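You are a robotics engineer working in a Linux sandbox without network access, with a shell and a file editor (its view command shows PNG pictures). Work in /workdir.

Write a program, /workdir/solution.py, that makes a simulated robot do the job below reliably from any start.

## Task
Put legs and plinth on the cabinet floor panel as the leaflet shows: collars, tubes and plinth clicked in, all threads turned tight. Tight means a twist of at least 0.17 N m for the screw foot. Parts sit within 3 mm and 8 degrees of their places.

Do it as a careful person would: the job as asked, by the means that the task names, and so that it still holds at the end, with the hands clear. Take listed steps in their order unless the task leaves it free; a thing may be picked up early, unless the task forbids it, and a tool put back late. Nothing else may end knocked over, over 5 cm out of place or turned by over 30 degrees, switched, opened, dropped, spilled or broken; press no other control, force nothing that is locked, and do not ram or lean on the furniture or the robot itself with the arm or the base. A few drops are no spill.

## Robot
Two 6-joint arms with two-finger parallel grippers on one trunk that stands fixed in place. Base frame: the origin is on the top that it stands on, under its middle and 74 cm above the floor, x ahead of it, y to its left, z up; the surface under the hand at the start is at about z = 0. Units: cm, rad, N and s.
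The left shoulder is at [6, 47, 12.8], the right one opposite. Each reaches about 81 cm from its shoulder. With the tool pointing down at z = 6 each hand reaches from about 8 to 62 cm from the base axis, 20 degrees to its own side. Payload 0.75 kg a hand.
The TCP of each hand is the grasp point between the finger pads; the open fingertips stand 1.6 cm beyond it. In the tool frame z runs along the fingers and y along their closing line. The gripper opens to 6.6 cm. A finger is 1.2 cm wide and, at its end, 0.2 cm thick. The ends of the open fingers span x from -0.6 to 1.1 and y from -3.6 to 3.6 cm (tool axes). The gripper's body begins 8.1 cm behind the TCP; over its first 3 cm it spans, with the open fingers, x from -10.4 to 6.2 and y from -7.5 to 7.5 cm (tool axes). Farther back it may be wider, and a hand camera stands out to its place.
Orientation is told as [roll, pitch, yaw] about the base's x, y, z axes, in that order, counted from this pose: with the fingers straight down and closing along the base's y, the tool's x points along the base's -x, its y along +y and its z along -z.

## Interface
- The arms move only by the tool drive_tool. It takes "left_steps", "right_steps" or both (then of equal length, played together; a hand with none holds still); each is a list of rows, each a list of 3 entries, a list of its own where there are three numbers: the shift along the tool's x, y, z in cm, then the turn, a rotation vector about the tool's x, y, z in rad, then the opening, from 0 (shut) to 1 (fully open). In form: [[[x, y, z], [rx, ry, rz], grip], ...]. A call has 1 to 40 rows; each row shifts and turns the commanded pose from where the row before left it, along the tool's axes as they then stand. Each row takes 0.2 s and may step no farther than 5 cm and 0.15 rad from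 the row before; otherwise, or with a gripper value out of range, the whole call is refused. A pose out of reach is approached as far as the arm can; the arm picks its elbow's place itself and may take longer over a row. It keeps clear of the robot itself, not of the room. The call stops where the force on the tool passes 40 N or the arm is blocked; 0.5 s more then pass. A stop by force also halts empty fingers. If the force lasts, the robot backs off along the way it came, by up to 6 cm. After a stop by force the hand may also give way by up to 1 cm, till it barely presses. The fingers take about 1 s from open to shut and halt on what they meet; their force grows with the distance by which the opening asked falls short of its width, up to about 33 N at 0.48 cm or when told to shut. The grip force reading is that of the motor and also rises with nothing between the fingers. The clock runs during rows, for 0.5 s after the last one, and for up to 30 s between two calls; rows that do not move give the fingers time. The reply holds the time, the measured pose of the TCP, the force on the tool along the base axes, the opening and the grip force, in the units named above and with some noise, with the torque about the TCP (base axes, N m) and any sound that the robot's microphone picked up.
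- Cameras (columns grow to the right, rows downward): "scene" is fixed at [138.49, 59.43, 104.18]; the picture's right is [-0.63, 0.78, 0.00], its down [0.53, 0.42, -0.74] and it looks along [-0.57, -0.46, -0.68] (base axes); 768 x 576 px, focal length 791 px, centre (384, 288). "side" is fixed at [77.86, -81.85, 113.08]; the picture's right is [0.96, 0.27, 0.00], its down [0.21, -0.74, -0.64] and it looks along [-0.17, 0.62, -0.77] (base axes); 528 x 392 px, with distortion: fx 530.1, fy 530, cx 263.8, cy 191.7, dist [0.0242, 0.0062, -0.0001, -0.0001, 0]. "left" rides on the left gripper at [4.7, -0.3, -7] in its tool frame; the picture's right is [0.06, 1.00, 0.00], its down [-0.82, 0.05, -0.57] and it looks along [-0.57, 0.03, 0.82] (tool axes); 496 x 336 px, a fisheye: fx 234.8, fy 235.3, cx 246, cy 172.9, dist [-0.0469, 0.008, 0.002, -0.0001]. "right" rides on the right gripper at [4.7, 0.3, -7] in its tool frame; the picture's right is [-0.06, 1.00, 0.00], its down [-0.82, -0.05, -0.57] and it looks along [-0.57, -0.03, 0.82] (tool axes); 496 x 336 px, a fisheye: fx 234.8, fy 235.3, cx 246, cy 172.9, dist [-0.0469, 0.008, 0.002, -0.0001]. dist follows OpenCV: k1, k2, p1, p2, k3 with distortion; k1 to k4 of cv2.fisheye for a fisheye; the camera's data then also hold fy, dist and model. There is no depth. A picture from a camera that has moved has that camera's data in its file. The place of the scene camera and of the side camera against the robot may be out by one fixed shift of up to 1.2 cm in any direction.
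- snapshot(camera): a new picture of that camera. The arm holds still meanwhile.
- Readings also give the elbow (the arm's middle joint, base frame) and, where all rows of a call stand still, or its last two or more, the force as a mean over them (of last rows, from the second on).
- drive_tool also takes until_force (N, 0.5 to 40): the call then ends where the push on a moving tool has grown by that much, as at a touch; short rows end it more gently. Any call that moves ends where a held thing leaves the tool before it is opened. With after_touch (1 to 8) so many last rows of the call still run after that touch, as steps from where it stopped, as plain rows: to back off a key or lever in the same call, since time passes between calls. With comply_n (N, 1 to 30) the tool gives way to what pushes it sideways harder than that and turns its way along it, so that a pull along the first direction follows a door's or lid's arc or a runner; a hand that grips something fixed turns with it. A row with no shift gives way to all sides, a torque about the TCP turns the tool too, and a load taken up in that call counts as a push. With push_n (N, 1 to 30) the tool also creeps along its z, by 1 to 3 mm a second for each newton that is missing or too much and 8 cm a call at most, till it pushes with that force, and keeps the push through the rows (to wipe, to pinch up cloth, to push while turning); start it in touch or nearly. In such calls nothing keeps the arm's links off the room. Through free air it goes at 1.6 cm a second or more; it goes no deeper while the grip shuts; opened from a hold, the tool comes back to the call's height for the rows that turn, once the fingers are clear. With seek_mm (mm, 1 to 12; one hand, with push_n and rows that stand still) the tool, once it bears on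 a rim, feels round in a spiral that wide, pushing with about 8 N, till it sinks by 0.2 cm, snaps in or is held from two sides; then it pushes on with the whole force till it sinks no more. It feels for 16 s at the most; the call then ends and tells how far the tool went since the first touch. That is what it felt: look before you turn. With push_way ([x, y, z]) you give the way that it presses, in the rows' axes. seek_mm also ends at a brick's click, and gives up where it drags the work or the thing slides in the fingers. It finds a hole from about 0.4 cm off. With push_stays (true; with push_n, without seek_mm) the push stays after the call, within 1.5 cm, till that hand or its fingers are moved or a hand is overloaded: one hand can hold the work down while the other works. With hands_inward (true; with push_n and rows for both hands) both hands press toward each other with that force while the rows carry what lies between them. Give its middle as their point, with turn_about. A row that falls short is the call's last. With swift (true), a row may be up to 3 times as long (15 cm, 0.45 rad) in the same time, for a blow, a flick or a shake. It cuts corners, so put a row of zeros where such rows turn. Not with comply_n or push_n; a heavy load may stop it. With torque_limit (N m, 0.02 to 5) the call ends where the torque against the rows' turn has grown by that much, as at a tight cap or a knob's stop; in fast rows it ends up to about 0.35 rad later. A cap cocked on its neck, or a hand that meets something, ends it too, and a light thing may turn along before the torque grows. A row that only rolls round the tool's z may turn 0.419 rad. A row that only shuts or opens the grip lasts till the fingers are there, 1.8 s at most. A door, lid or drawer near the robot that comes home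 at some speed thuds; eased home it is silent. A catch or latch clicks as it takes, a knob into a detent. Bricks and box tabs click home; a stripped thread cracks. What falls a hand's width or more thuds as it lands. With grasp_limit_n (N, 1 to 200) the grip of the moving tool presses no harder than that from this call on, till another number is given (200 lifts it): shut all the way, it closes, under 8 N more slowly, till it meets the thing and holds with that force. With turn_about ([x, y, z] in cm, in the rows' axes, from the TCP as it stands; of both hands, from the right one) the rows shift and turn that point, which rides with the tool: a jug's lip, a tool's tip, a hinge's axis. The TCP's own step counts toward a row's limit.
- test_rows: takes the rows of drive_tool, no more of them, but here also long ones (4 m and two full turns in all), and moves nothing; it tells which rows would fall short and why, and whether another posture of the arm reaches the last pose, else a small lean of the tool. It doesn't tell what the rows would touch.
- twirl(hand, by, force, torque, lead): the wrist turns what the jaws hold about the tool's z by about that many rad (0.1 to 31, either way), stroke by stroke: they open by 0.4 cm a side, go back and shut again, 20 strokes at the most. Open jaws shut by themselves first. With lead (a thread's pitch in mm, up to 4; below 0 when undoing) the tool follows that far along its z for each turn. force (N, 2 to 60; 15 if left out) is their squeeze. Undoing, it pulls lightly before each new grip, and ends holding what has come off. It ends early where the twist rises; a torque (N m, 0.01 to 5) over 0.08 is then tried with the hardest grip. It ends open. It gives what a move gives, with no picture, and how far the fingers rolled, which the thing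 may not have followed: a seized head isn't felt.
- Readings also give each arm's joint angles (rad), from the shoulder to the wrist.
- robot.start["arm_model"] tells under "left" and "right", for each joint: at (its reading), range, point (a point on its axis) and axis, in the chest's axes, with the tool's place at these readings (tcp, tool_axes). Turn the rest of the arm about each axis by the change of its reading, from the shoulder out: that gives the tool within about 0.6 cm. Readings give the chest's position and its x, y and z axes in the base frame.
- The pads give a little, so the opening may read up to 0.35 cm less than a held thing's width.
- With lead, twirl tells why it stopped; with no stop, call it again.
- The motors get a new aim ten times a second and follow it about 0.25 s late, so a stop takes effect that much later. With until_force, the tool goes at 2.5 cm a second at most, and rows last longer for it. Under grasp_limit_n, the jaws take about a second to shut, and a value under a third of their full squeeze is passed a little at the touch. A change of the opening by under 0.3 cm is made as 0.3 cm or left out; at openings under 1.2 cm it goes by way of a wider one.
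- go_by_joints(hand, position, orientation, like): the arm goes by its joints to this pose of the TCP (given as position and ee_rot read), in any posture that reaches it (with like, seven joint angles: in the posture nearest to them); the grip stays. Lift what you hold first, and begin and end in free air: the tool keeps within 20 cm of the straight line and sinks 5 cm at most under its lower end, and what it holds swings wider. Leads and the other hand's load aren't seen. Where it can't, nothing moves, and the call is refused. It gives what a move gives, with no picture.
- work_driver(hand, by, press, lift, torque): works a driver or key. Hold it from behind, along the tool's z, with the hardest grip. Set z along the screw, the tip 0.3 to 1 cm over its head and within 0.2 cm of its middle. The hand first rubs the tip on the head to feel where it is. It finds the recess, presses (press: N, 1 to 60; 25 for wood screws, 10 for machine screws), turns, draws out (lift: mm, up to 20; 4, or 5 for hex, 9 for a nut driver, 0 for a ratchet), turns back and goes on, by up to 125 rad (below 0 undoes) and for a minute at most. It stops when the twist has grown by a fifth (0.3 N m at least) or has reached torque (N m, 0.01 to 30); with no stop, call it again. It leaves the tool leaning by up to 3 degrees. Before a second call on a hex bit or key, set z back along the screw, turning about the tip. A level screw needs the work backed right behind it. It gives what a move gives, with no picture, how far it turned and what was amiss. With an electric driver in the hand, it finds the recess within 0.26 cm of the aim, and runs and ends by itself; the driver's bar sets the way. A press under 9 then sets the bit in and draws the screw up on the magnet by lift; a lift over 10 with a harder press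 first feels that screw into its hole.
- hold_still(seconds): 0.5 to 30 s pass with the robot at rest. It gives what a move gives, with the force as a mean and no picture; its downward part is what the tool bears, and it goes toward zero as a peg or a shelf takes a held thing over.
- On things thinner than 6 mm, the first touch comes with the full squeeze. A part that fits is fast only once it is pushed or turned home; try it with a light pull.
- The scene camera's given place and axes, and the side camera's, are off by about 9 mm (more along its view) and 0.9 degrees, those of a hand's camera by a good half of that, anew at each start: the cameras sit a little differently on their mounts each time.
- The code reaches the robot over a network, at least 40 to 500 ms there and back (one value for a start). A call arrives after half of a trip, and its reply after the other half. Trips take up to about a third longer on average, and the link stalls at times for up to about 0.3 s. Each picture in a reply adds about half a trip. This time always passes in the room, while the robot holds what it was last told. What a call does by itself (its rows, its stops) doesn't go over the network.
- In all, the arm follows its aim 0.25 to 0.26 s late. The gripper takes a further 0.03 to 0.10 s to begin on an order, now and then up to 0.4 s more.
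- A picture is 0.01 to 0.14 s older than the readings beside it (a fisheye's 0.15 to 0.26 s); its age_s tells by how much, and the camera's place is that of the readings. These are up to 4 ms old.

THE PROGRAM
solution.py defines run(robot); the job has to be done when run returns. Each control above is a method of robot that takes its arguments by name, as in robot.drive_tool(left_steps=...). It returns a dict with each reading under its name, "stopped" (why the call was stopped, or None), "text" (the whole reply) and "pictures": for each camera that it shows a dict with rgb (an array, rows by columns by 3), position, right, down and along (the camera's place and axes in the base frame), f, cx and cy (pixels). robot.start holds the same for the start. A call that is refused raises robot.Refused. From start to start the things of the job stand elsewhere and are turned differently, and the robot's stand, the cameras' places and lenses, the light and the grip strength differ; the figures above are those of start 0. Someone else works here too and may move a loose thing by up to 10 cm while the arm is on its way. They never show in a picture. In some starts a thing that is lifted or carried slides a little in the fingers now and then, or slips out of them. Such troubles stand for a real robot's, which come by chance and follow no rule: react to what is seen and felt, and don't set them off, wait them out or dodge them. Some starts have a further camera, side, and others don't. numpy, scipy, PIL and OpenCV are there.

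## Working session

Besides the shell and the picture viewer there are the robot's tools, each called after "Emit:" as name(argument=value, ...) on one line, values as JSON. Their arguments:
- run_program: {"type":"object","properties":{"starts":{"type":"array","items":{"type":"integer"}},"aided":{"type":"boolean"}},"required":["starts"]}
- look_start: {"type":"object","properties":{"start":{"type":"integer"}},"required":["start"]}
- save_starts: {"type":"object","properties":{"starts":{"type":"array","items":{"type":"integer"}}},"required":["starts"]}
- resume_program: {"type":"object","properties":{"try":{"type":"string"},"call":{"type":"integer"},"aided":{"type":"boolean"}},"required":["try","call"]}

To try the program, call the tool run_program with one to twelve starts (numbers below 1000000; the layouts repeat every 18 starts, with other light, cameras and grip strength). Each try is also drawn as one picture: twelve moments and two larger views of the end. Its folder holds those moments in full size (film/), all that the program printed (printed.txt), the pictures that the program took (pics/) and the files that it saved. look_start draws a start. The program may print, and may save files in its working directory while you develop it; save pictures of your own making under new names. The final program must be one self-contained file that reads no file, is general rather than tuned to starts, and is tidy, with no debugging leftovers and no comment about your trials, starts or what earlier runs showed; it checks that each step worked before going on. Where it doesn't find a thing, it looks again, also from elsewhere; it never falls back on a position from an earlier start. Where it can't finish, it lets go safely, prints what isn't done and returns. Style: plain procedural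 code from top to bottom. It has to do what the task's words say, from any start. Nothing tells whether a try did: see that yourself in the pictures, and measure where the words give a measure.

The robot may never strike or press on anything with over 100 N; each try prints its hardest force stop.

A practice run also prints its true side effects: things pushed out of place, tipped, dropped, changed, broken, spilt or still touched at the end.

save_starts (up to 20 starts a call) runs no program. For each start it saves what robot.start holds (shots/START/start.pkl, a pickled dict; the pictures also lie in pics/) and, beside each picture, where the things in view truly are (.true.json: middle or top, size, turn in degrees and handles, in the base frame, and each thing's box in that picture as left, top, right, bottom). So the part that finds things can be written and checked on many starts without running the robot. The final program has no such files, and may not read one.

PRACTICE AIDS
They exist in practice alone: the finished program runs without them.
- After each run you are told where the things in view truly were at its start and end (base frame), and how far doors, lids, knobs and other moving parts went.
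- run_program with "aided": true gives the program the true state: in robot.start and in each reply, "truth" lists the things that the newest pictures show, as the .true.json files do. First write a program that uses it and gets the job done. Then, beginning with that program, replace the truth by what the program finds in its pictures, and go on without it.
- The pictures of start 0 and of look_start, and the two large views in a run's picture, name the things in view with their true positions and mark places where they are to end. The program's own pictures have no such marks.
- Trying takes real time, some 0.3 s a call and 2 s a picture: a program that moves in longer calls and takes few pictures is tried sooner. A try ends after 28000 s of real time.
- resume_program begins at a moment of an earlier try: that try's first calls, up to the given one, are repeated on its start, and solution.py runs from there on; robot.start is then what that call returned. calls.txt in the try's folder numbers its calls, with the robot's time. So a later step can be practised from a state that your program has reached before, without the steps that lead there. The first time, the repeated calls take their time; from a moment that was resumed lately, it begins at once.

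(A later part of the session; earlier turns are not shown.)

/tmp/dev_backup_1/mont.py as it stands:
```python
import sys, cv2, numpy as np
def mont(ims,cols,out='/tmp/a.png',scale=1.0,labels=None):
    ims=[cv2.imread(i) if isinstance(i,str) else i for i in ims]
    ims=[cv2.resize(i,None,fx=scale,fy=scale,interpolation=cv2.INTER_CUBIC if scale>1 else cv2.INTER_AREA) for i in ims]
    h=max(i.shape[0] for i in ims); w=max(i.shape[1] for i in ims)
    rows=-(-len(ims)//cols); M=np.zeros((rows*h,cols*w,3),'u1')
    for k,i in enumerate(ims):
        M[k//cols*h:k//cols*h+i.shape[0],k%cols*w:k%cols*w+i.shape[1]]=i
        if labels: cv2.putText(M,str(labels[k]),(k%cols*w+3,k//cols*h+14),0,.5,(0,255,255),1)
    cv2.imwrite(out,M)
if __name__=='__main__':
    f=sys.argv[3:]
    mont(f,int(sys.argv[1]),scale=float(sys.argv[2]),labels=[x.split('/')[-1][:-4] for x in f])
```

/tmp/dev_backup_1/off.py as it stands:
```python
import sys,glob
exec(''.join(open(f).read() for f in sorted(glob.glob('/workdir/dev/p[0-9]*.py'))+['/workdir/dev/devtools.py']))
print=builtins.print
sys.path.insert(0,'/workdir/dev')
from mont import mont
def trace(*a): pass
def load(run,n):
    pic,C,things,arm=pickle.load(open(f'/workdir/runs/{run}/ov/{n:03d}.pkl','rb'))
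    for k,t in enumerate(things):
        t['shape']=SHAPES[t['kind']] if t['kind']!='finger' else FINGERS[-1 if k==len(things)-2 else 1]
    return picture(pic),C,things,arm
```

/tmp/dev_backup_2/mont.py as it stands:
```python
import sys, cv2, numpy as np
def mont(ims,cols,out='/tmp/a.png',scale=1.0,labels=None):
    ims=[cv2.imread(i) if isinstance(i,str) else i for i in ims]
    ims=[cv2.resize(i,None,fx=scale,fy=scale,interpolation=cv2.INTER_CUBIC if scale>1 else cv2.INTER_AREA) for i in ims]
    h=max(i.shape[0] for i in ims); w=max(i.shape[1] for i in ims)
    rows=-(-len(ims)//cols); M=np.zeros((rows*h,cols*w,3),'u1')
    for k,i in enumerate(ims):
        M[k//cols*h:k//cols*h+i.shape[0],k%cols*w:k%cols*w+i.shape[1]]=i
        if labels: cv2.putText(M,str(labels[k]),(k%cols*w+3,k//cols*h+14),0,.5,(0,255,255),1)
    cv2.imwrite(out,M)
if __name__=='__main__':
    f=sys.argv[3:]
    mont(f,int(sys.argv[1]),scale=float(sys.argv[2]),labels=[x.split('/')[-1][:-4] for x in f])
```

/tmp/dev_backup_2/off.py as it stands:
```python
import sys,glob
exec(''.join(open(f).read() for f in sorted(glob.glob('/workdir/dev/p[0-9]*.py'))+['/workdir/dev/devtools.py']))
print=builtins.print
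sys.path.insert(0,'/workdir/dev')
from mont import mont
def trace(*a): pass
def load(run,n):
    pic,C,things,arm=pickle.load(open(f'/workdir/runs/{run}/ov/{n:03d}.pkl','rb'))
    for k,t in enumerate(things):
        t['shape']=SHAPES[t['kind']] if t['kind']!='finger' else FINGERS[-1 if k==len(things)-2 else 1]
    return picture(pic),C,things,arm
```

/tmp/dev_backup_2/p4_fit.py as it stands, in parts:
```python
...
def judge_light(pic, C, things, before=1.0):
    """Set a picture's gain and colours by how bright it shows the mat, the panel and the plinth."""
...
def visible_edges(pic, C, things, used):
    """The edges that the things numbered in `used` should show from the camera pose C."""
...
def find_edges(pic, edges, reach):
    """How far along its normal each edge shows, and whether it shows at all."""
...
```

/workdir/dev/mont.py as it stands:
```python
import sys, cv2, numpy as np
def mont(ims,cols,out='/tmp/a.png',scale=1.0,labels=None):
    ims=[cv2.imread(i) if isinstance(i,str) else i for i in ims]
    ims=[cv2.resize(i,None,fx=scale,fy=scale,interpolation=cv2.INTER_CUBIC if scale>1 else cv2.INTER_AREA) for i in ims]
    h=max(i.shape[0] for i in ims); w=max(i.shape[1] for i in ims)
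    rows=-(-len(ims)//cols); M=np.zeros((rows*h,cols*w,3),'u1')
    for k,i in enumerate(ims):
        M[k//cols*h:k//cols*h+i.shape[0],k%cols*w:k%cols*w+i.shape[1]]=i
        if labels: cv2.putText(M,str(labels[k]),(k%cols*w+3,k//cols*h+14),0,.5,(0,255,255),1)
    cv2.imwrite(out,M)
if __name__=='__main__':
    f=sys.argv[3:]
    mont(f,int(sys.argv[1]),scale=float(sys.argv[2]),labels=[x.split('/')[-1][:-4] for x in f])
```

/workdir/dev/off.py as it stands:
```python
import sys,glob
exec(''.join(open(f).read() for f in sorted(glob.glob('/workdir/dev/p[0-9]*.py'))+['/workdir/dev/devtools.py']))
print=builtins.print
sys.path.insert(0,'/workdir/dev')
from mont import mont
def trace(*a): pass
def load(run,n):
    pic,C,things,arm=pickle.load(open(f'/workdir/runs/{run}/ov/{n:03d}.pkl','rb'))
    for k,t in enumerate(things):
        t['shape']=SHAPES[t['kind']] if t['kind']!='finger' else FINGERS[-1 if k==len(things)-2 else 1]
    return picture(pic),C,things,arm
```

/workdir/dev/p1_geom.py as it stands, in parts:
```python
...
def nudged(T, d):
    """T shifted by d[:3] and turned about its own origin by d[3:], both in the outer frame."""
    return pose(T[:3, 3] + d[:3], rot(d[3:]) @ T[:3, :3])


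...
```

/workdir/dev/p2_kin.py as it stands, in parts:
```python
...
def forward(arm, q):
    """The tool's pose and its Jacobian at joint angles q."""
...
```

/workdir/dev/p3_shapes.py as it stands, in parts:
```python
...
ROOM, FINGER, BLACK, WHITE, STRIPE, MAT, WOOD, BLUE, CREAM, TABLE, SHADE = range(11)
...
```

```bash
cd /workdir; python3 dev/mont.py 2 0.75 runs/022_start58/ov/057_refit.jpg runs/022_start58/ov/058_look.jpg runs/022_start58/ov/059_setback.jpg runs/022_start58/ov/056_look.jpg; cat > /tmp/x.py <<'E'
exec(open('/workdir/dev/off.py').read())
pic,C,things,arm=load('022_start58',58); T=forward(arm['real'],arm['q'])[0]; print(T,arm['q'],arm['aim'],arm['width'])
for t in things: print(t['kind'],t['T'][:3,3])
E
python3 /tmp/x.py
```

```text
[[-0.5   0.79  0.35 50.89]
 [ 0.65  0.61 -0.45 -1.18]
 [-0.57  0.   -0.82 13.96]
 [ 0.    0.    0.    1.  ]] [ 0.81  0.76  0.82  0.06  0.93 -0.07] [ 0.8   0.74  0.82  0.07  0.92 -0.09] 5.15
panel [58.34  5.63  2.7 ]
board [58.4   5.54  2.7 ]
plinth [43.28  5.76  3.6 ]
collar [54.84 -7.87  1.7 ]
tube [50.66 -1.07  2.7 ]
tube [ 42.33 -20.44   0.9 ]
foot [52.06 40.76  0.9 ]
foot [43.27 40.85  0.9 ]
collar [64.34 -7.87  1.7 ]
collar [64.34 19.13  1.7 ]
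foot [51.96 31.75  0.9 ]
tube [ 50.06 -39.22   0.  ]
foot [43.2  31.78  0.9 ]
collar [54.84 19.13  1.7 ]
tube [ 57.96 -39.36   0.  ]
clip [63.7  31.68  0.9 ]
clip [64.02 40.75  0.9 ]
finger [48.84 -2.74 13.95]
finger [52.94  0.39 13.97]
```

View /tmp/a.png

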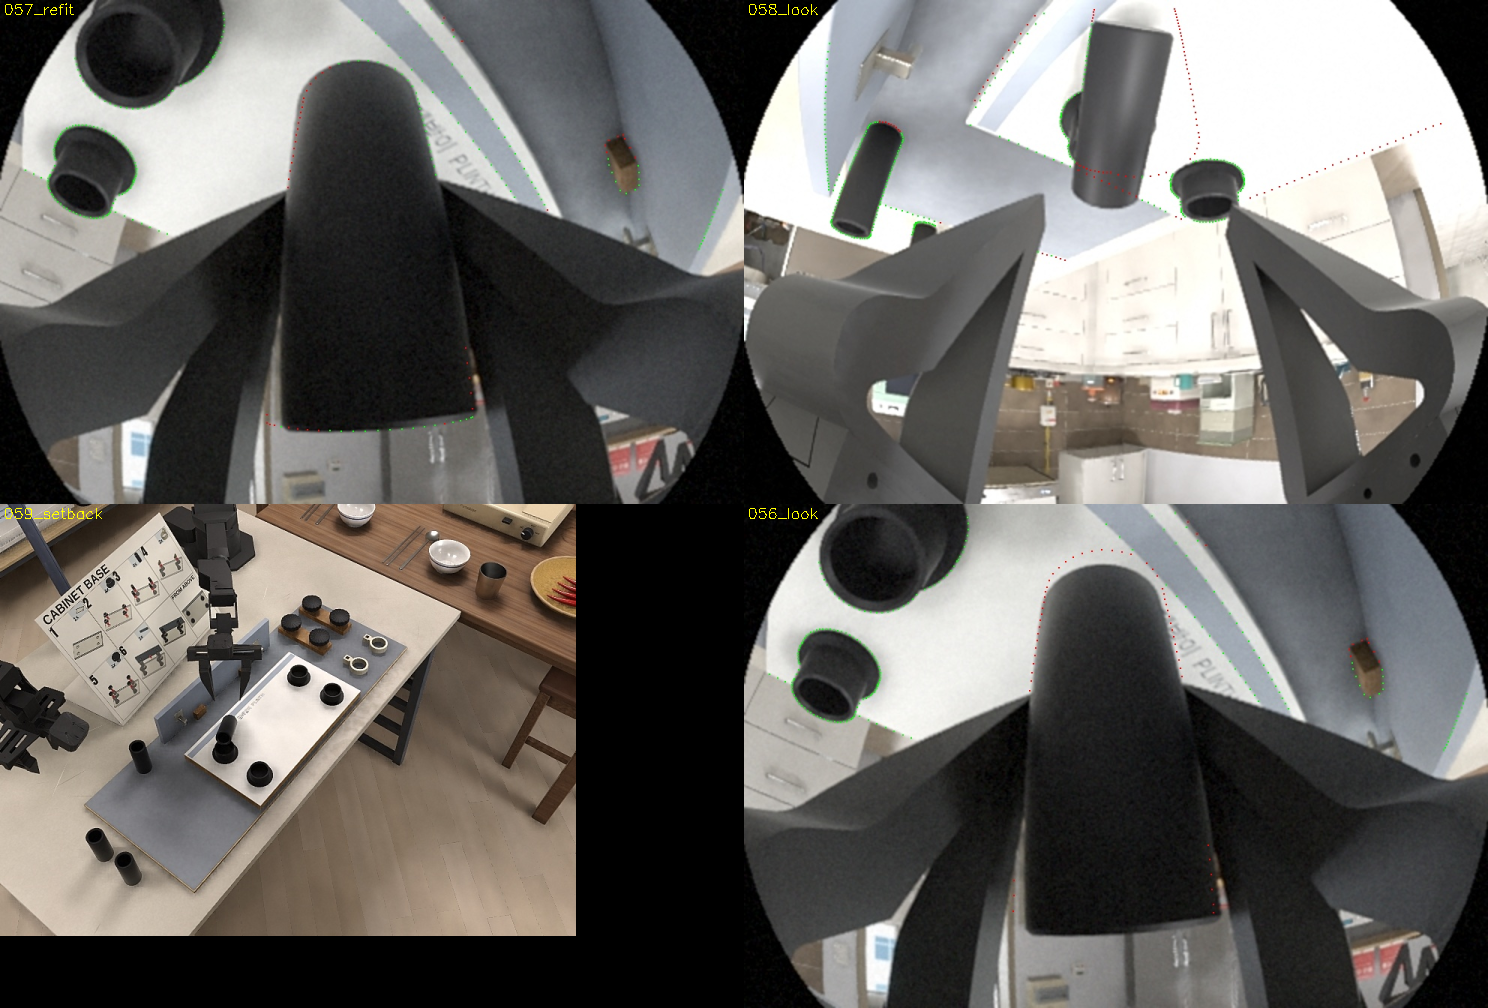

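```bash
cd /workdir; for s in 20 0 15; do grep -B4 -E "does not match|plinth is not" runs/022_start$s/log.txt | cut -c1-170; done
```

```text
  shows tube [70.23 51.98]
  look #72 t=587.6 seen [126.  55.] change [0.01 0.   0.01] [ 0. -0.  0.] gain 1.37
  shows tube [74.91 40.96]
  look #73 t=590.2 seen [83. 27.] change [ 0.03 -0.01 -0.05] [ 0.   0.1 -0. ] gain 1.37
Setback: the right hand's picture does not match the kit.
--
  shows tube [72.88 51.44]
  look #82 t=638.7 seen [131.  57.] change [ 0.04 -0.   -0.04] [ 0. -0.  0.] gain 1.34
  shows tube [74.94 39.  ]
  look #83 t=641.4 seen [79. 26.] change [ 0.    0.01 -0.02] [0. 0. 0.] gain 1.32
Setback: the right hand's picture does not match the kit.
--
  shows tube [70.93 47.77]
  look #92 t=689.8 seen [126.  59.] change [ 0.01 -0.01 -0.03] [ 0. -0. -0.] gain 1.39
  shows tube [73.93 41.95]
  look #93 t=692.5 seen [81. 26.] change [ 0.02  0.01 -0.04] [ 0. -0.  0.] gain 1.39
Setback: the right hand's picture does not match the kit.
--
  shows tube [68.46 47.73]
  look #102 t=741.8 seen [131.  61.] change [ 0.01 -0.01 -0.  ] [ 0. -0. -0.] gain 1.28
  shows tube [74.95 40.  ]
  look #103 t=744.5 seen [83. 27.] change [ 0.02 -0.02 -0.02] [0. 0. 0.] gain 1.34
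Setback: the right hand's picture does not match the kit.
--
  shows tube [71.69 48.85]
  look #112 t=793.4 seen [129.  58.] change [ 0.04  0.   -0.06] [ 0.  -0.1  0. ] gain 1.30
  shows tube [73.95 39.99]
  look #113 t=796.1 seen [81. 26.] change [ 0.01 -0.03 -0.04] [ 0.  -0.1  0. ] gain 1.39
Setback: the right hand's picture does not match the kit.
  look #158 t=1248.9 seen [290. 202.] change [ 0.06  0.01 -0.01] [-0.   0.   0.1] gain 1.40
  shows foot [41.07 16.82]
  fill foot [41.07 16.82] 719 719
  look #159 t=1251.4 seen [102.  29.] change [-0.01  0.05  0.01] [-0.  0. -0.] gain 0.51
Setback: the left hand's picture does not match the kit.
--
  shows foot [49. 35.]
  look #168 t=1294.5 seen [293. 199.] change [-0.   -0.01 -0.03] [-0.  0.  0.] gain 1.39
  shows foot [42.17 23.87]
  look #169 t=1297.0 seen [98. 32.] change [0.02 0.05 0.04] [-0.  0. -0.] gain 0.50
Setback: the left hand's picture does not match the kit.
--
  look #235 t=2125.7 seen [242. 174.] change [ 0.02 -0.01 -0.03] [-0.   0.1 -0. ] gain 0.90
  shows plinth [61.57 32.16]
  look #236 t=2127.9 seen [214. 122.] change [-0.   -0.01 -0.04] [-0.  0.  0.] gain 0.98
  shows plinth [65.48 16.2 ]
Setback: a plinth is not where it was seen.
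--
  look #245 t=2166.1 seen [237. 168.] change [-0.01  0.   -0.01] [-0.  0. -0.] gain 0.98
  shows plinth [62.76 31.25]
  look #246 t=2168.3 seen [189. 108.] change [-0.    0.    0.02] [-0.1  0.   0.1] gain 0.91
  shows plinth [62.36 12.91]
Setback: a plinth is not where it was seen.
  shows foot [39. 38.]
  look #139 t=1041.1 seen [325. 237.] change [-0.01 -0.03 -0.1 ] [-0.1  0.1 -0. ] gain 1.69
  shows foot [65.75 46.75]
  look #140 t=1043.2 seen [136.  36.] change [ 0.01 -0.   -0.07] [-0.  0. -0.] gain 1.49
Setback: the left hand's picture does not match the kit.
--
  shows foot [39. 37.]
  look #149 t=1084.3 seen [331. 252.] change [-0.04 -0.02 -0.1 ] [-0.  0.  0.] gain 1.46
  shows foot [65.91 45.91]
  look #150 t=1086.4 seen [135.  35.] change [-0.02 -0.02 -0.06] [ 0.  0. -0.] gain 1.55
Setback: the left hand's picture does not match the kit.
```

```bash
cd /workdir; python3 dev/mont.py 2 0.8 runs/022_start20/ov/073_look.jpg runs/022_start0/ov/159_look.jpg runs/022_start0/ov/236_look.jpg runs/022_start15/ov/140_look.jpg runs/022_start20/ov/072_look.jpg runs/022_start0/ov/235_look.jpg
```

```text
(no output)
```

View /tmp/a.png

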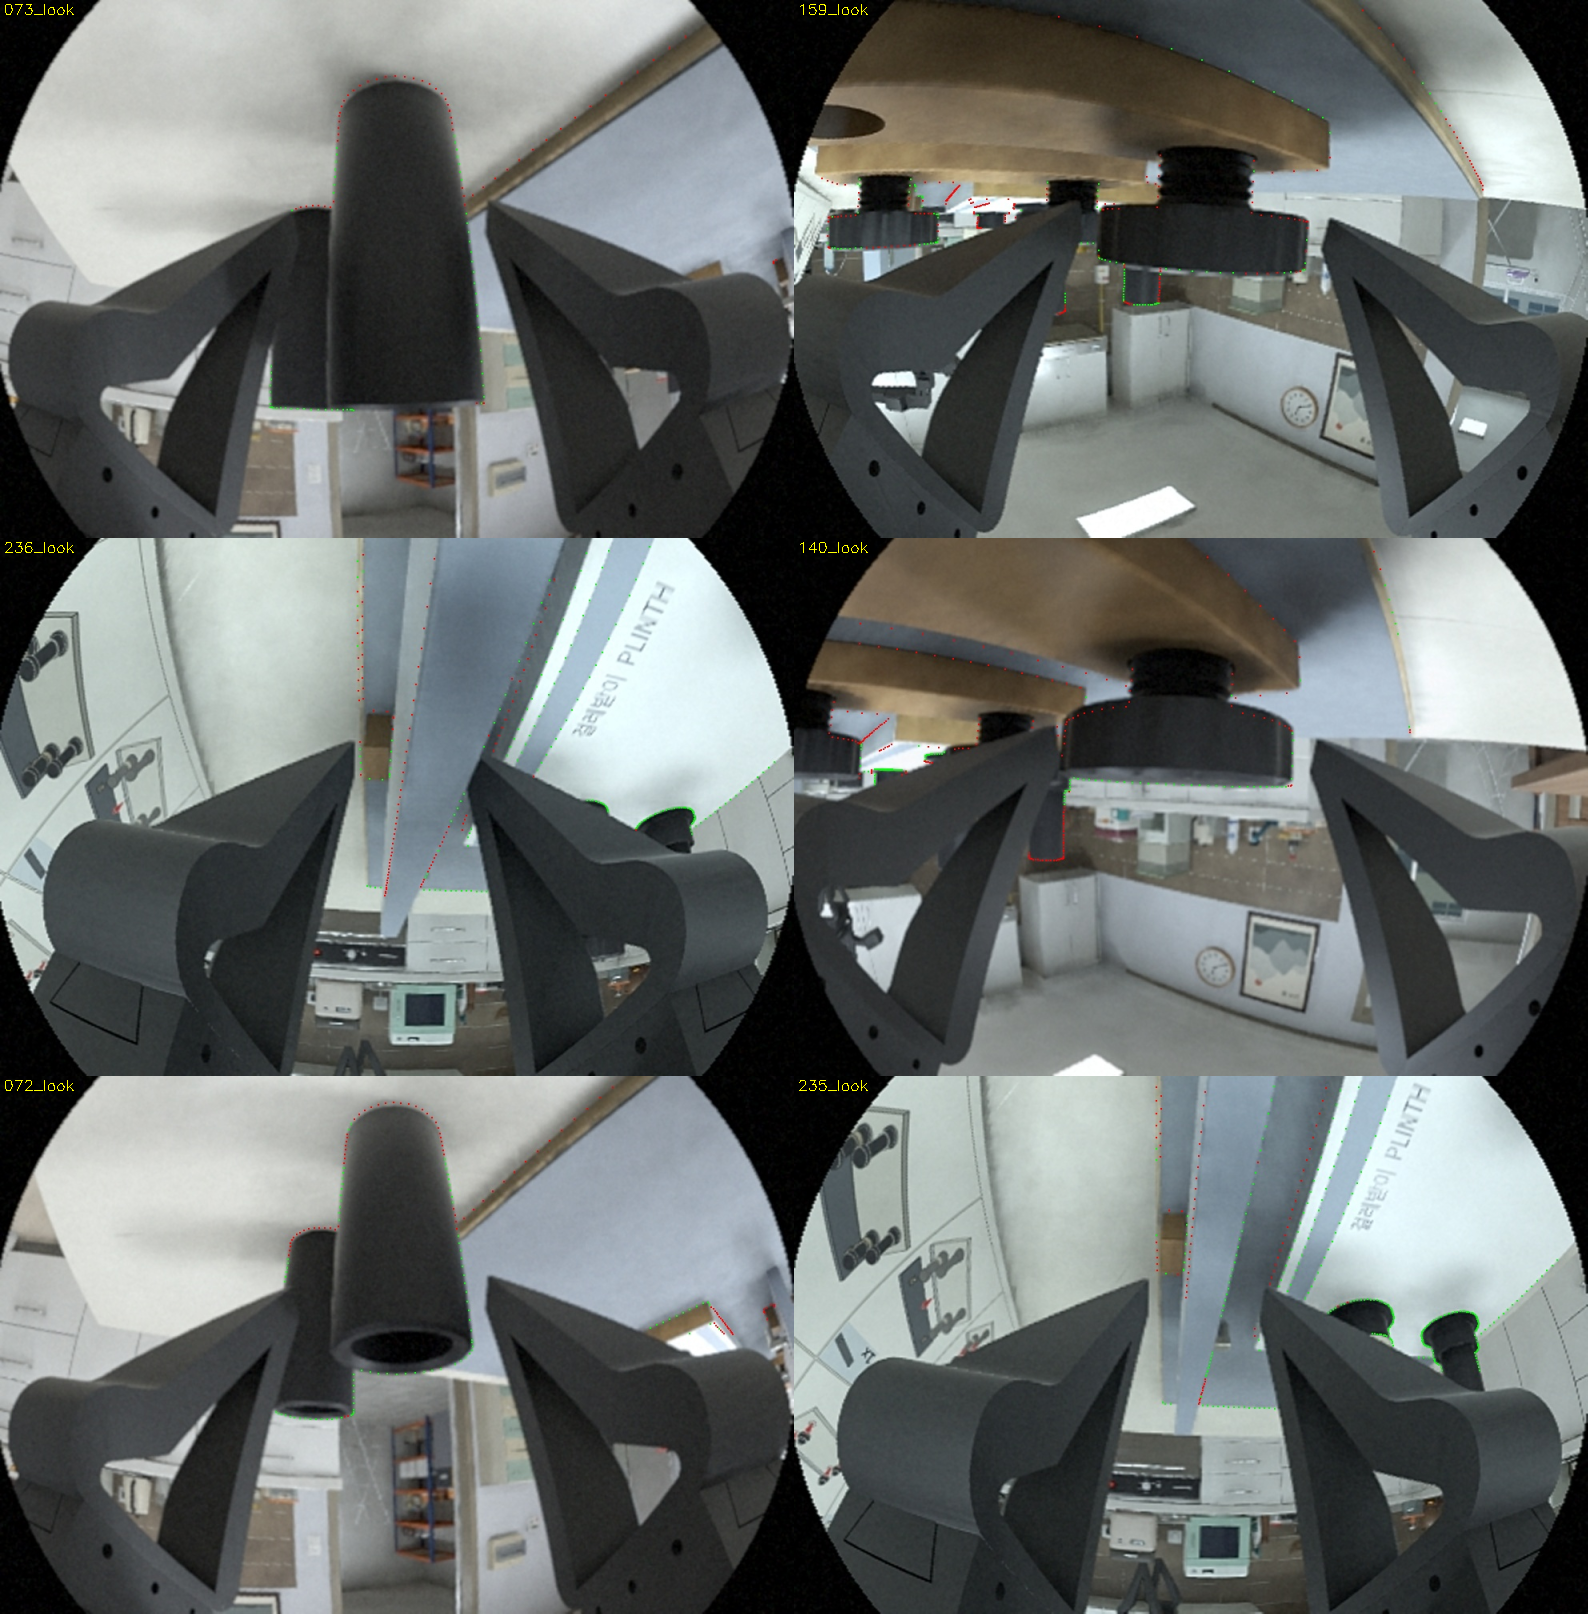

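```bash
cd /workdir; for s in 0 5 7 10 13 15 20 58; do echo "== $s"; awk '/^CARRY/{if(c&&n>1)print n,c; c=substr($0,1,130); n=0} /landed/{n++} END{if(n>1)print n,c}' runs/022_start$s/log.txt; done
cat > /tmp/sh.py <<'E'
exec(open('/workdir/dev/off.py').read())
import re
res=[]
for run in sorted(glob.glob('/workdir/runs/022_start*')):
    for l in open(run+'/log.txt'):
        m=re.match(r'  look #(\d+).*seen \[ *([\d.]+) +([\d.]+) *\]',l)
        if m and float(m[3])<0.5*float(m[2]):
            pic,C,things,arm=load(run.split('/')[-1],int(m[1]))
            judge_light(pic,C,things,arm['gain'] if arm else 1.0)
            used=[k for k,t in enumerate(things) if t['kind']!='finger' and not t.get('held')]
            o=[]
            for CC in (C,nudged(C,np.array([1.,.7,0,0,0,0])),nudged(C,np.array([0,0,0,.03,.03,.03]))):
                e=visible_edges(pic,CC,things,used); off,f=find_edges(pic,e,3); w=e['weight']*(e['sides']!=ROOM).all(1)
                o+=[(w*f*(abs(off)<t)).sum()/w.sum() for t in (1,2,3)]
            print(run[-7:],m[1],'hand' if arm else 'far',m[2],m[3],np.array(o))
E
python3 /tmp/sh.py
```

```text
== 0
3 CARRY t=183.9 left collar [56.29  1.61  2.7 ] -> [56.39 19.92  1.7 ] {'cost': 0.31, 'tilt': 0.7, 'from': 5.37, 'to': 5.5}
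3 CARRY t=445.7 right tube [ 44.24 -38.47   0.  ] -> [65.98 -7.06  3.09] {'cost': 0.58, 'tilt': 0.8, 'from': 0.79, 'to': 0.52}
9 CARRY t=818.6 right foot [58.02  5.17  2.7 ] -> [65.62 -7.37  8.59] {'cost': 1.32, 'tilt': 1.0, 'from': 0.39, 'to': 1.05}
3 CARRY t=1328.1 left foot [53.08 41.55  0.9 ] -> [55.69 -7.57  8.59] {'cost': 1.66, 'tilt': 1.1, 'from': 5.37, 'to': 5.24}
== 5
12 CARRY t=1196.6 left foot [43.24 40.57  0.9 ] -> [50.76 -9.39  8.6 ] {'cost': 0.95, 'tilt': 1.0, 'from': 5.5, 'to': 5.37}
== 7
== 10
2 CARRY t=418.1 left tube [51.43 -2.46  2.7 ] -> [64.84 18.06  3.1 ] {'cost': 0.16, 'tilt': 0.6, 'from': 4.71, 'to': 5.89}
== 13
== 15
2 CARRY t=642.4 left clip [64.56 40.72  0.9 ] -> [55.93 18.92  5.08] {'cost': 0.04, 'tilt': 0.3, 'from': 6.02, 'to': 6.02}
== 20
3 CARRY t=490.2 right tube [ 43.34 -32.24   0.9 ] -> [65.8  -9.38  3.09] {'cost': 0.6, 'tilt': 0.9, 'from': 0.79, 'to': 0.79}
== 58
4 CARRY t=176.7 left collar [52.75  0.79  2.7 ] -> [54.95 19.1   1.7 ] {'cost': 0.2, 'tilt': 0.6, 'from': 5.11, 'to': 5.76}
4 CARRY t=515.5 left tube [51.39 -1.92  2.7 ] -> [64.35 19.13  3.1 ] {'cost': 0.25, 'tilt': 0.7, 'from': 5.11, 'to': 5.89}
_start0 159 hand 102. 29. [0.27 0.4  0.46 0.08 0.09 0.17 0.08 0.09 0.1 ]
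_start0 169 hand 98. 32. [0.33 0.45 0.48 0.07 0.09 0.14 0.06 0.1  0.12]
_start0 179 hand 95. 34. [0.35 0.45 0.48 0.11 0.13 0.18 0.07 0.09 0.12]
start10 45 hand 29. 10. [0.33 0.33 0.33 0.   0.   0.   0.08 0.08 0.08]
start10 71 hand 86. 38. [0.44 0.44 0.45 0.   0.   0.   0.   0.   0.  ]
start10 80 hand 96. 43. [0.45 0.49 0.49 0.   0.02 0.02 0.02 0.02 0.02]
start10 81 hand 78. 34. [0.44 0.45 0.49 0.   0.   0.   0.   0.   0.  ]
start10 96 hand 196. 88. [0.45 0.52 0.59 0.01 0.01 0.01 0.02 0.03 0.04]
start13 49 hand 84. 35. [0.42 0.42 0.45 0.   0.   0.   0.01 0.06 0.06]
start15 69 hand 107. 42. [0.39 0.39 0.39 0.02 0.03 0.04 0.01 0.08 0.09]
start15 79 hand 87. 39. [0.44 0.45 0.48 0.   0.   0.   0.02 0.05 0.05]
start15 140 hand 136. 36. [0.25 0.33 0.4  0.   0.01 0.03 0.03 0.08 0.09]
start15 150 hand 135. 35. [0.24 0.33 0.39 0.   0.01 0.01 0.02 0.07 0.09]
start15 160 hand 122. 42. [0.35 0.46 0.46 0.   0.01 0.03 0.02 0.06 0.07]
start20 72 hand 126. 55. [0.44 0.5  0.51 0.02 0.02 0.06 0.01 0.03 0.05]
start20 73 hand 83. 27. [0.33 0.33 0.33 0.   0.01 0.01 0.06 0.09 0.09]
start20 82 hand 131. 57. [0.43 0.45 0.46 0.   0.01 0.07 0.02 0.03 0.07]
start20 83 hand 79. 26. [0.33 0.33 0.33 0.   0.   0.03 0.07 0.07 0.07]
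start20 92 hand 126. 59. [0.46 0.54 0.54 0.   0.05 0.07 0.04 0.06 0.09]
start20 93 hand 81. 26. [0.32 0.34 0.34 0.   0.   0.   0.06 0.08 0.08]
start20 102 hand 131. 61. [0.46 0.48 0.48 0.   0.02 0.09 0.02 0.03 0.07]
start20 103 hand 83. 27. [0.33 0.33 0.33 0.   0.   0.   0.02 0.05 0.05]
start20 112 hand 129. 58. [0.46 0.48 0.48 0.01 0.03 0.03 0.02 0.04 0.07]
start20 113 hand 81. 26. [0.32 0.32 0.32 0.03 0.03 0.04 0.02 0.1  0.1 ]
_start5 79 hand 86. 40. [0.47 0.48 0.51 0.   0.   0.   0.   0.   0.  ]
start58 86 hand 187. 90. [0.48 0.49 0.49 0.03 0.04 0.05 0.04 0.08 0.1 ]
start58 87 hand 165. 70. [0.43 0.45 0.45 0.01 0.03 0.03 0.09 0.13 0.16]
start58 98 hand 75. 37. [0.48 0.52 0.54 0.01 0.03 0.03 0.02 0.04 0.04]
start58 103 hand 79. 30. [0.38 0.38 0.38 0.   0.01 0.01 0.   0.02 0.03]
```

```bash
cd /workdir; awk '/^CARRY t=818.6/{p=1} p{print} /strokes/{if(p)exit}' runs/022_start0/log.txt | cut -c1-150 | head -70;  awk '/^CARRY t=515.5/{p=1} p{print} /snap/{if(p)exit}' runs/022_start58/log.txt | cut -c1-150 | head -50
```

```text
CARRY t=818.6 right foot [58.02  5.17  2.7 ] -> [65.62 -7.37  8.59] {'cost': 1.32, 'tilt': 1.0, 'from': 0.39, 'to': 1.05}
  look #115 t=828.3 seen [271. 247.] change [-0.01 -0.02 -0.08] [ 0.  -0.2  0. ] gain 0.94
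  shows foot [51. 44.]
  look #116 t=830.6 seen [236. 202.] change [0.   0.01 0.02] [ 0. -0. -0.] gain 0.93
  shows foot [58.6  41.15]
  look #117 t=833.0 seen [235. 206.] change [ 0.    0.   -0.01] [-0.  -0.1 -0. ] gain 0.84
  shows foot [32.49 14.  ]
  fill foot [32.49 14.  ] 739 739
    trim [ 0.41 -0.15 -0.37] [-0.2 -0.1  0. ]
    trim [-0.12  0.24 -0.24] [-0.1  0.2  0.1]
    trim [-0.04  0.02 -0.13] [-0.5  0.2 -0.7]
  took foot 5.04 [32.49 14.  ] [ 3.42 -0.    2.78]
  look #118 t=845.6 seen [208. 203.] change [ 0.04 -0.04  0.  ] [-0.1  0.   0.1] gain 1.26
  refit #119 t=845.6 seen [0. 0.] change [-0.04 -0.07 -0.01] [-0.6  0.3 -0. ] gain 1.26
CHECKPOINT foot1_0 t 847.6
    trim [-0.07  0.27 -0.  ] [ 0.6 -0.7  0.1]
    trim [-0.03  0.07  0.  ] [ 0.1 -0.3 -0.3]
  landed foot [ 0.02  0.05 -0.12  0.    0.01  0.01]
  pushed [ 0.   -0.1  -0.29 -0.    0.01  0.  ] [-19.0, -9.3, 6.0]
  pushed [-0.01 -0.12 -0.33 -0.    0.01  0.01] [-9.5, -5.7, 11.6]
  look #120 t=859.8 seen [197. 192.] change [-0.    0.01  0.01] [-0.  0. -0.] gain 1.38
  refit #121 t=859.8 seen [0. 0.] change [-0.05 -0.21 -0.04] [-0.1 -0.2  0. ] gain 1.38
    trim [ 0.18  0.04 -0.  ] [ 0.9 -0.4 -0.3]
    trim [ 0.13 -0.18 -0.  ] [ 0.2 -0.5  0.3]
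    trim [ 0.09  0.07 -0.  ] [ 0.8 -0.5  0.6]
    trim [ 0.01 -0.07  0.  ] [ 0.4 -0.3  0.6]
  landed foot [ 0.18  0.01 -0.06 -0.   -0.   -0.01]
  pushed [-0.01 -0.14 -0.09 -0.    0.   -0.01] [5.3, 1.7, 10.2]
  pushed [ 0.   -0.16 -0.15  0.    0.   -0.01] [12.4, 2.6, 17.8]
  look #122 t=874.3 seen [211. 205.] change [-0.  0. -0.] [-0.  0.  0.] gain 1.16
  refit #123 t=874.3 seen [0. 0.] change [-0.08 -0.22 -0.04] [-0.5  0.3  0. ] gain 1.16
    trim [-0.09  0.27  0.  ] [ 0.9 -0.3 -0. ]
    trim [-0.01 -0.03 -0.  ] [-0.1 -0.6 -0.2]
  landed foot [0.09 0.18 0.01 0.01 0.   0.01]
  pushed [0.28 0.3  0.   0.01 0.   0.01] [-2.2, -3.6, 8.8]
  pushed [ 0.28  0.3  -0.01  0.    0.    0.01] [6.1, 1.6, 12.9]
  look #124 t=886.7 seen [207. 201.] change [-0.    0.    0.01] [0. 0. 0.] gain 1.30
  refit #125 t=886.7 seen [0. 0.] change [-0.04 -0.03  0.01] [ 0.3 -0.1 -0. ] gain 1.30
    trim [-0.02  0.06  0.  ] [ 0.5 -0.1 -0.3]
  landed foot [ 0.01  0.04  0.01 -0.    0.    0.01]
  pushed [-0.1   0.22  0.01 -0.01  0.01 -0.  ] [-18.9, -9.6, 4.2]
  pushed [-0.1   0.24  0.   -0.    0.01 -0.  ] [-18.4, -7.2, 7.3]
  look #126 t=897.4 seen [201. 197.] change [0.   0.   0.01] [ 0. -0. -0.] gain 1.17
  refit #127 t=897.4 seen [0. 0.] change [-0.02 -0.03  0.04] [ 0.9 -0.5  0. ] gain 1.17
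    trim [ 0.04  0.02 -0.  ] [ 0.5 -0.3 -0.4]
  landed foot [ 0.02 -0.02  0.07 -0.    0.01  0.  ]
  pushed [ 0.15 -0.2   0.06 -0.    0.01  0.  ] [-8.6, -3.8, 7.9]
  pushed [ 0.15 -0.2   0.06 -0.01  0.01  0.01] [-21.9, -9.0, 8.2]
  look #128 t=908.2 seen [211. 205.] change [-0.    0.    0.03] [ 0. -0. -0.] gain 1.19
  refit #129 t=908.2 seen [0. 0.] change [-0.02  0.04  0.01] [ 0.2  0.  -0. ] gain 1.19
    trim [ 0.15 -0.03 -0.  ] [ 0.4 -0.7 -0.1]
    trim [ 0.1  -0.03  0.  ] [ 0.5 -0.5 -0.3]
    trim [-0.06 -0.03 -0.  ] [ 0.4 -0.2  0.1]
  landed foot [ 0.16  0.13  0.12  0.   -0.   -0.  ]
  pushed [ 0.18  0.14  0.1   0.    0.   -0.01] [7.1, 2.0, 13.7]
  pushed [ 0.18  0.14  0.1   0.    0.   -0.01] [-9.5, -3.9, 11.0]
  look #130 t=922.0 seen [224. 220.] change [-0.   -0.   -0.01] [-0. -0.  0.] gain 1.19
  refit #131 t=922.0 seen [0. 0.] change [ 0.01 -0.1   0.02] [ 0.4 -0.4  0. ] gain 1.19
    trim [-0.04  0.01  0.  ] [ 0.7 -0.5 -0.3]
  landed foot [0.12 0.05 0.16 0.   0.01 0.  ]
  pushed [-0.21 -0.17  0.15  0.    0.01 -0.  ] [-3.1, -1.6, 12.2]
  pushed [-0.21 -0.18  0.14 -0.    0.   -0.  ] [19.3, 9.0, 20.0]
  look #132 t=933.1 seen [207. 203.] change [ 0.    0.   -0.01] [-0. -0. -0.] gain 1.31
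  refit #133 t=933.1 seen [0. 0.] change [0.07 0.21 0.  ] [ 1.1 -0.5 -0. ] gain 1.31
    trim [-0.15  0.17  0.  ] [ 0.6 -0.1 -0.1]
    trim [ 0.18 -0.03  0.  ] [-0.1 -0.7 -0.5]
    trim [0.17 0.   0.  ] [ 0.1 -0.7 -0.6]
    trim [-0.16  0.02  0.  ] [ 0.1  0.1 -0.4]
    trim [-0.05 -0.01  0.  ] [ 0.2  0.3 -0.8]
  landed foot [-0.09  0.06  0.15  0.    0.    0.02]
CARRY t=515.5 left tube [51.39 -1.92  2.7 ] -> [64.35 19.13  3.1 ] {'cost': 0.25, 'tilt': 0.7, 'from': 5.11, 'to': 5.89}
  look #85 t=523.8 seen [204. 128.] change [-0.04  0.03 -0.04] [-0.   0.1  0.1] gain 1.59
  shows tube [49.77 14.  ]
  fill tube [49.77 14.  ] 873 862
  look #86 t=525.8 seen [187.  90.] change [0.   0.01 0.03] [-0.   0.1 -0. ] gain 1.74
  shows tube [57.57 17.57]
  fill tube [57.57 17.57] 1088 1066
  look #87 t=527.8 seen [165.  70.] change [-0.01  0.02 -0.03] [-0.1 -0.  -0. ] gain 1.21
  shows tube [47. 14.]
  fill tube [47. 14.] 1160 1149
    trim [-0.07  0.15 -0.25] [-0. -0.  0.]
    trim [-0.17  0.03 -0.  ] [-0.   0.1 -0. ]
  took tube 3.25 [47. 14.] [ 3.04 -0.    3.92]
  look #88 t=535.2 seen [90. 88.] change [ 0.03 -0.02  0.04] [ 0.1 -0.  -0. ] gain 1.96
  refit #89 t=535.2 seen [4. 4.] change [ 0.04 -0.02  0.02] [-0.8 -1.5 -0. ] gain 1.96
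CHECKPOINT tube3_0 t 536.7
    trim [-0.07 -0.39 -0.  ] [-0.6 -0.6 -0. ]
    trim [ 0.16  0.11 -0.  ] [ 0.5 -1.1  0.2]
    trim [-0.11  0.1  -0.  ] [-0.1 -0.2  0.6]
    trim [ 0.11 -0.13  0.  ] [-0.5 -0.8  0.1]
    trim [0.02 0.26 0.  ] [ 0.1 -0.5  0.5]
    trim [-0.04 -0.01  0.  ] [-0.4 -0.4  0.2]
  landed tube [ 0.13  0.07 -0.23  0.01  0.   -0.  ]
  pushed [ 0.14  0.06 -0.27  0.01  0.01 -0.  ] [1.4, -0.6, 7.9]
  pushed [ 0.2   0.05 -0.33  0.01  0.01  0.  ] [12.3, -6.0, 14.9]
  look #90 t=551.5 seen [81. 66.] change [-0.01 -0.01  0.02] [ 0.1 -0.   0. ] gain 2.23
  refit #91 t=551.5 seen [6. 1.] change [-0.   -0.01 -0.  ] [-0.1  0.1  0. ] gain 2.23
    trim [ 0.05 -0.07  0.  ] [-0.3 -1.  -0.3]
  landed tube [ 0.11 -0.02 -0.14  0.    0.01 -0.  ]
  pushed [-0.04  0.04 -0.22 -0.    0.01 -0.  ] [2.2, -1.5, 11.3]
  pushed [ 0.05  0.05 -0.32 -0.    0.01 -0.  ] [9.6, -4.9, 14.2]
  look #92 t=561.0 seen [146. 131.] change [ 0.02 -0.02 -0.02] [ 0.  0. -0.] gain 1.96
  refit #93 t=561.0 seen [7. 2.] change [-0.07  0.02 -0.02] [0.1 0.5 0. ] gain 1.96
    trim [-0.06 -0.06  0.  ] [-0.3 -0.6 -0.3]
  landed tube [-0.    0.09 -0.14  0.01  0.01  0.  ]
  pushed [ 0.2  -0.   -0.16  0.01  0.01  0.  ] [-9.0, 4.1, 14.1]
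  pushed [ 0.14  0.   -0.26  0.01  0.02  0.  ] [-10.3, 4.3, 15.7]
  look #94 t=570.4 seen [112. 108.] change [ 0.02 -0.    0.01] [ 0. -0. -0.] gain 1.97
  refit #95 t=570.4 seen [6. 0.] change [ 0.07 -0.03  0.01] [-0.4 -1.  -0. ] gain 1.97
    trim [-0.04 -0.08  0.  ] [-0.2 -0.5 -0.1]
  landed tube [ 0.01 -0.16 -0.35  0.    0.01  0.01]
  pushed [ 0.11  0.04 -0.89  0.    0.02  0.  ] [10.2, -5.8, 7.4]
  lowered [ 0.17  0.02  0.17 -0.    0.    0.01]
  press [0.18 0.01 0.17] [ 3.54 -2.61 10.62]
  press [ 0.19 -0.02  0.19] [ 1.26 -1.04  6.76]
  press [ 0.18 -0.03  0.13] [-7.81  3.65  9.57]
  press [ 0.16 -0.03  0.09] [ 1.97 -1.51 19.12]
  drive t 583.0 [64.34 19.2   8.04] F [6.4, -4.8, 24.2] w 3.25  ['heard: snap']
```

```bash
cd /workdir; python3 dev/mont.py 2 0.8 runs/022_start0/ov/119_refit.jpg runs/022_start0/ov/123_refit.jpg runs/022_start58/ov/089_refit.jpg runs/022_start58/ov/093_refit.jpg
```

```text
(no output)
```

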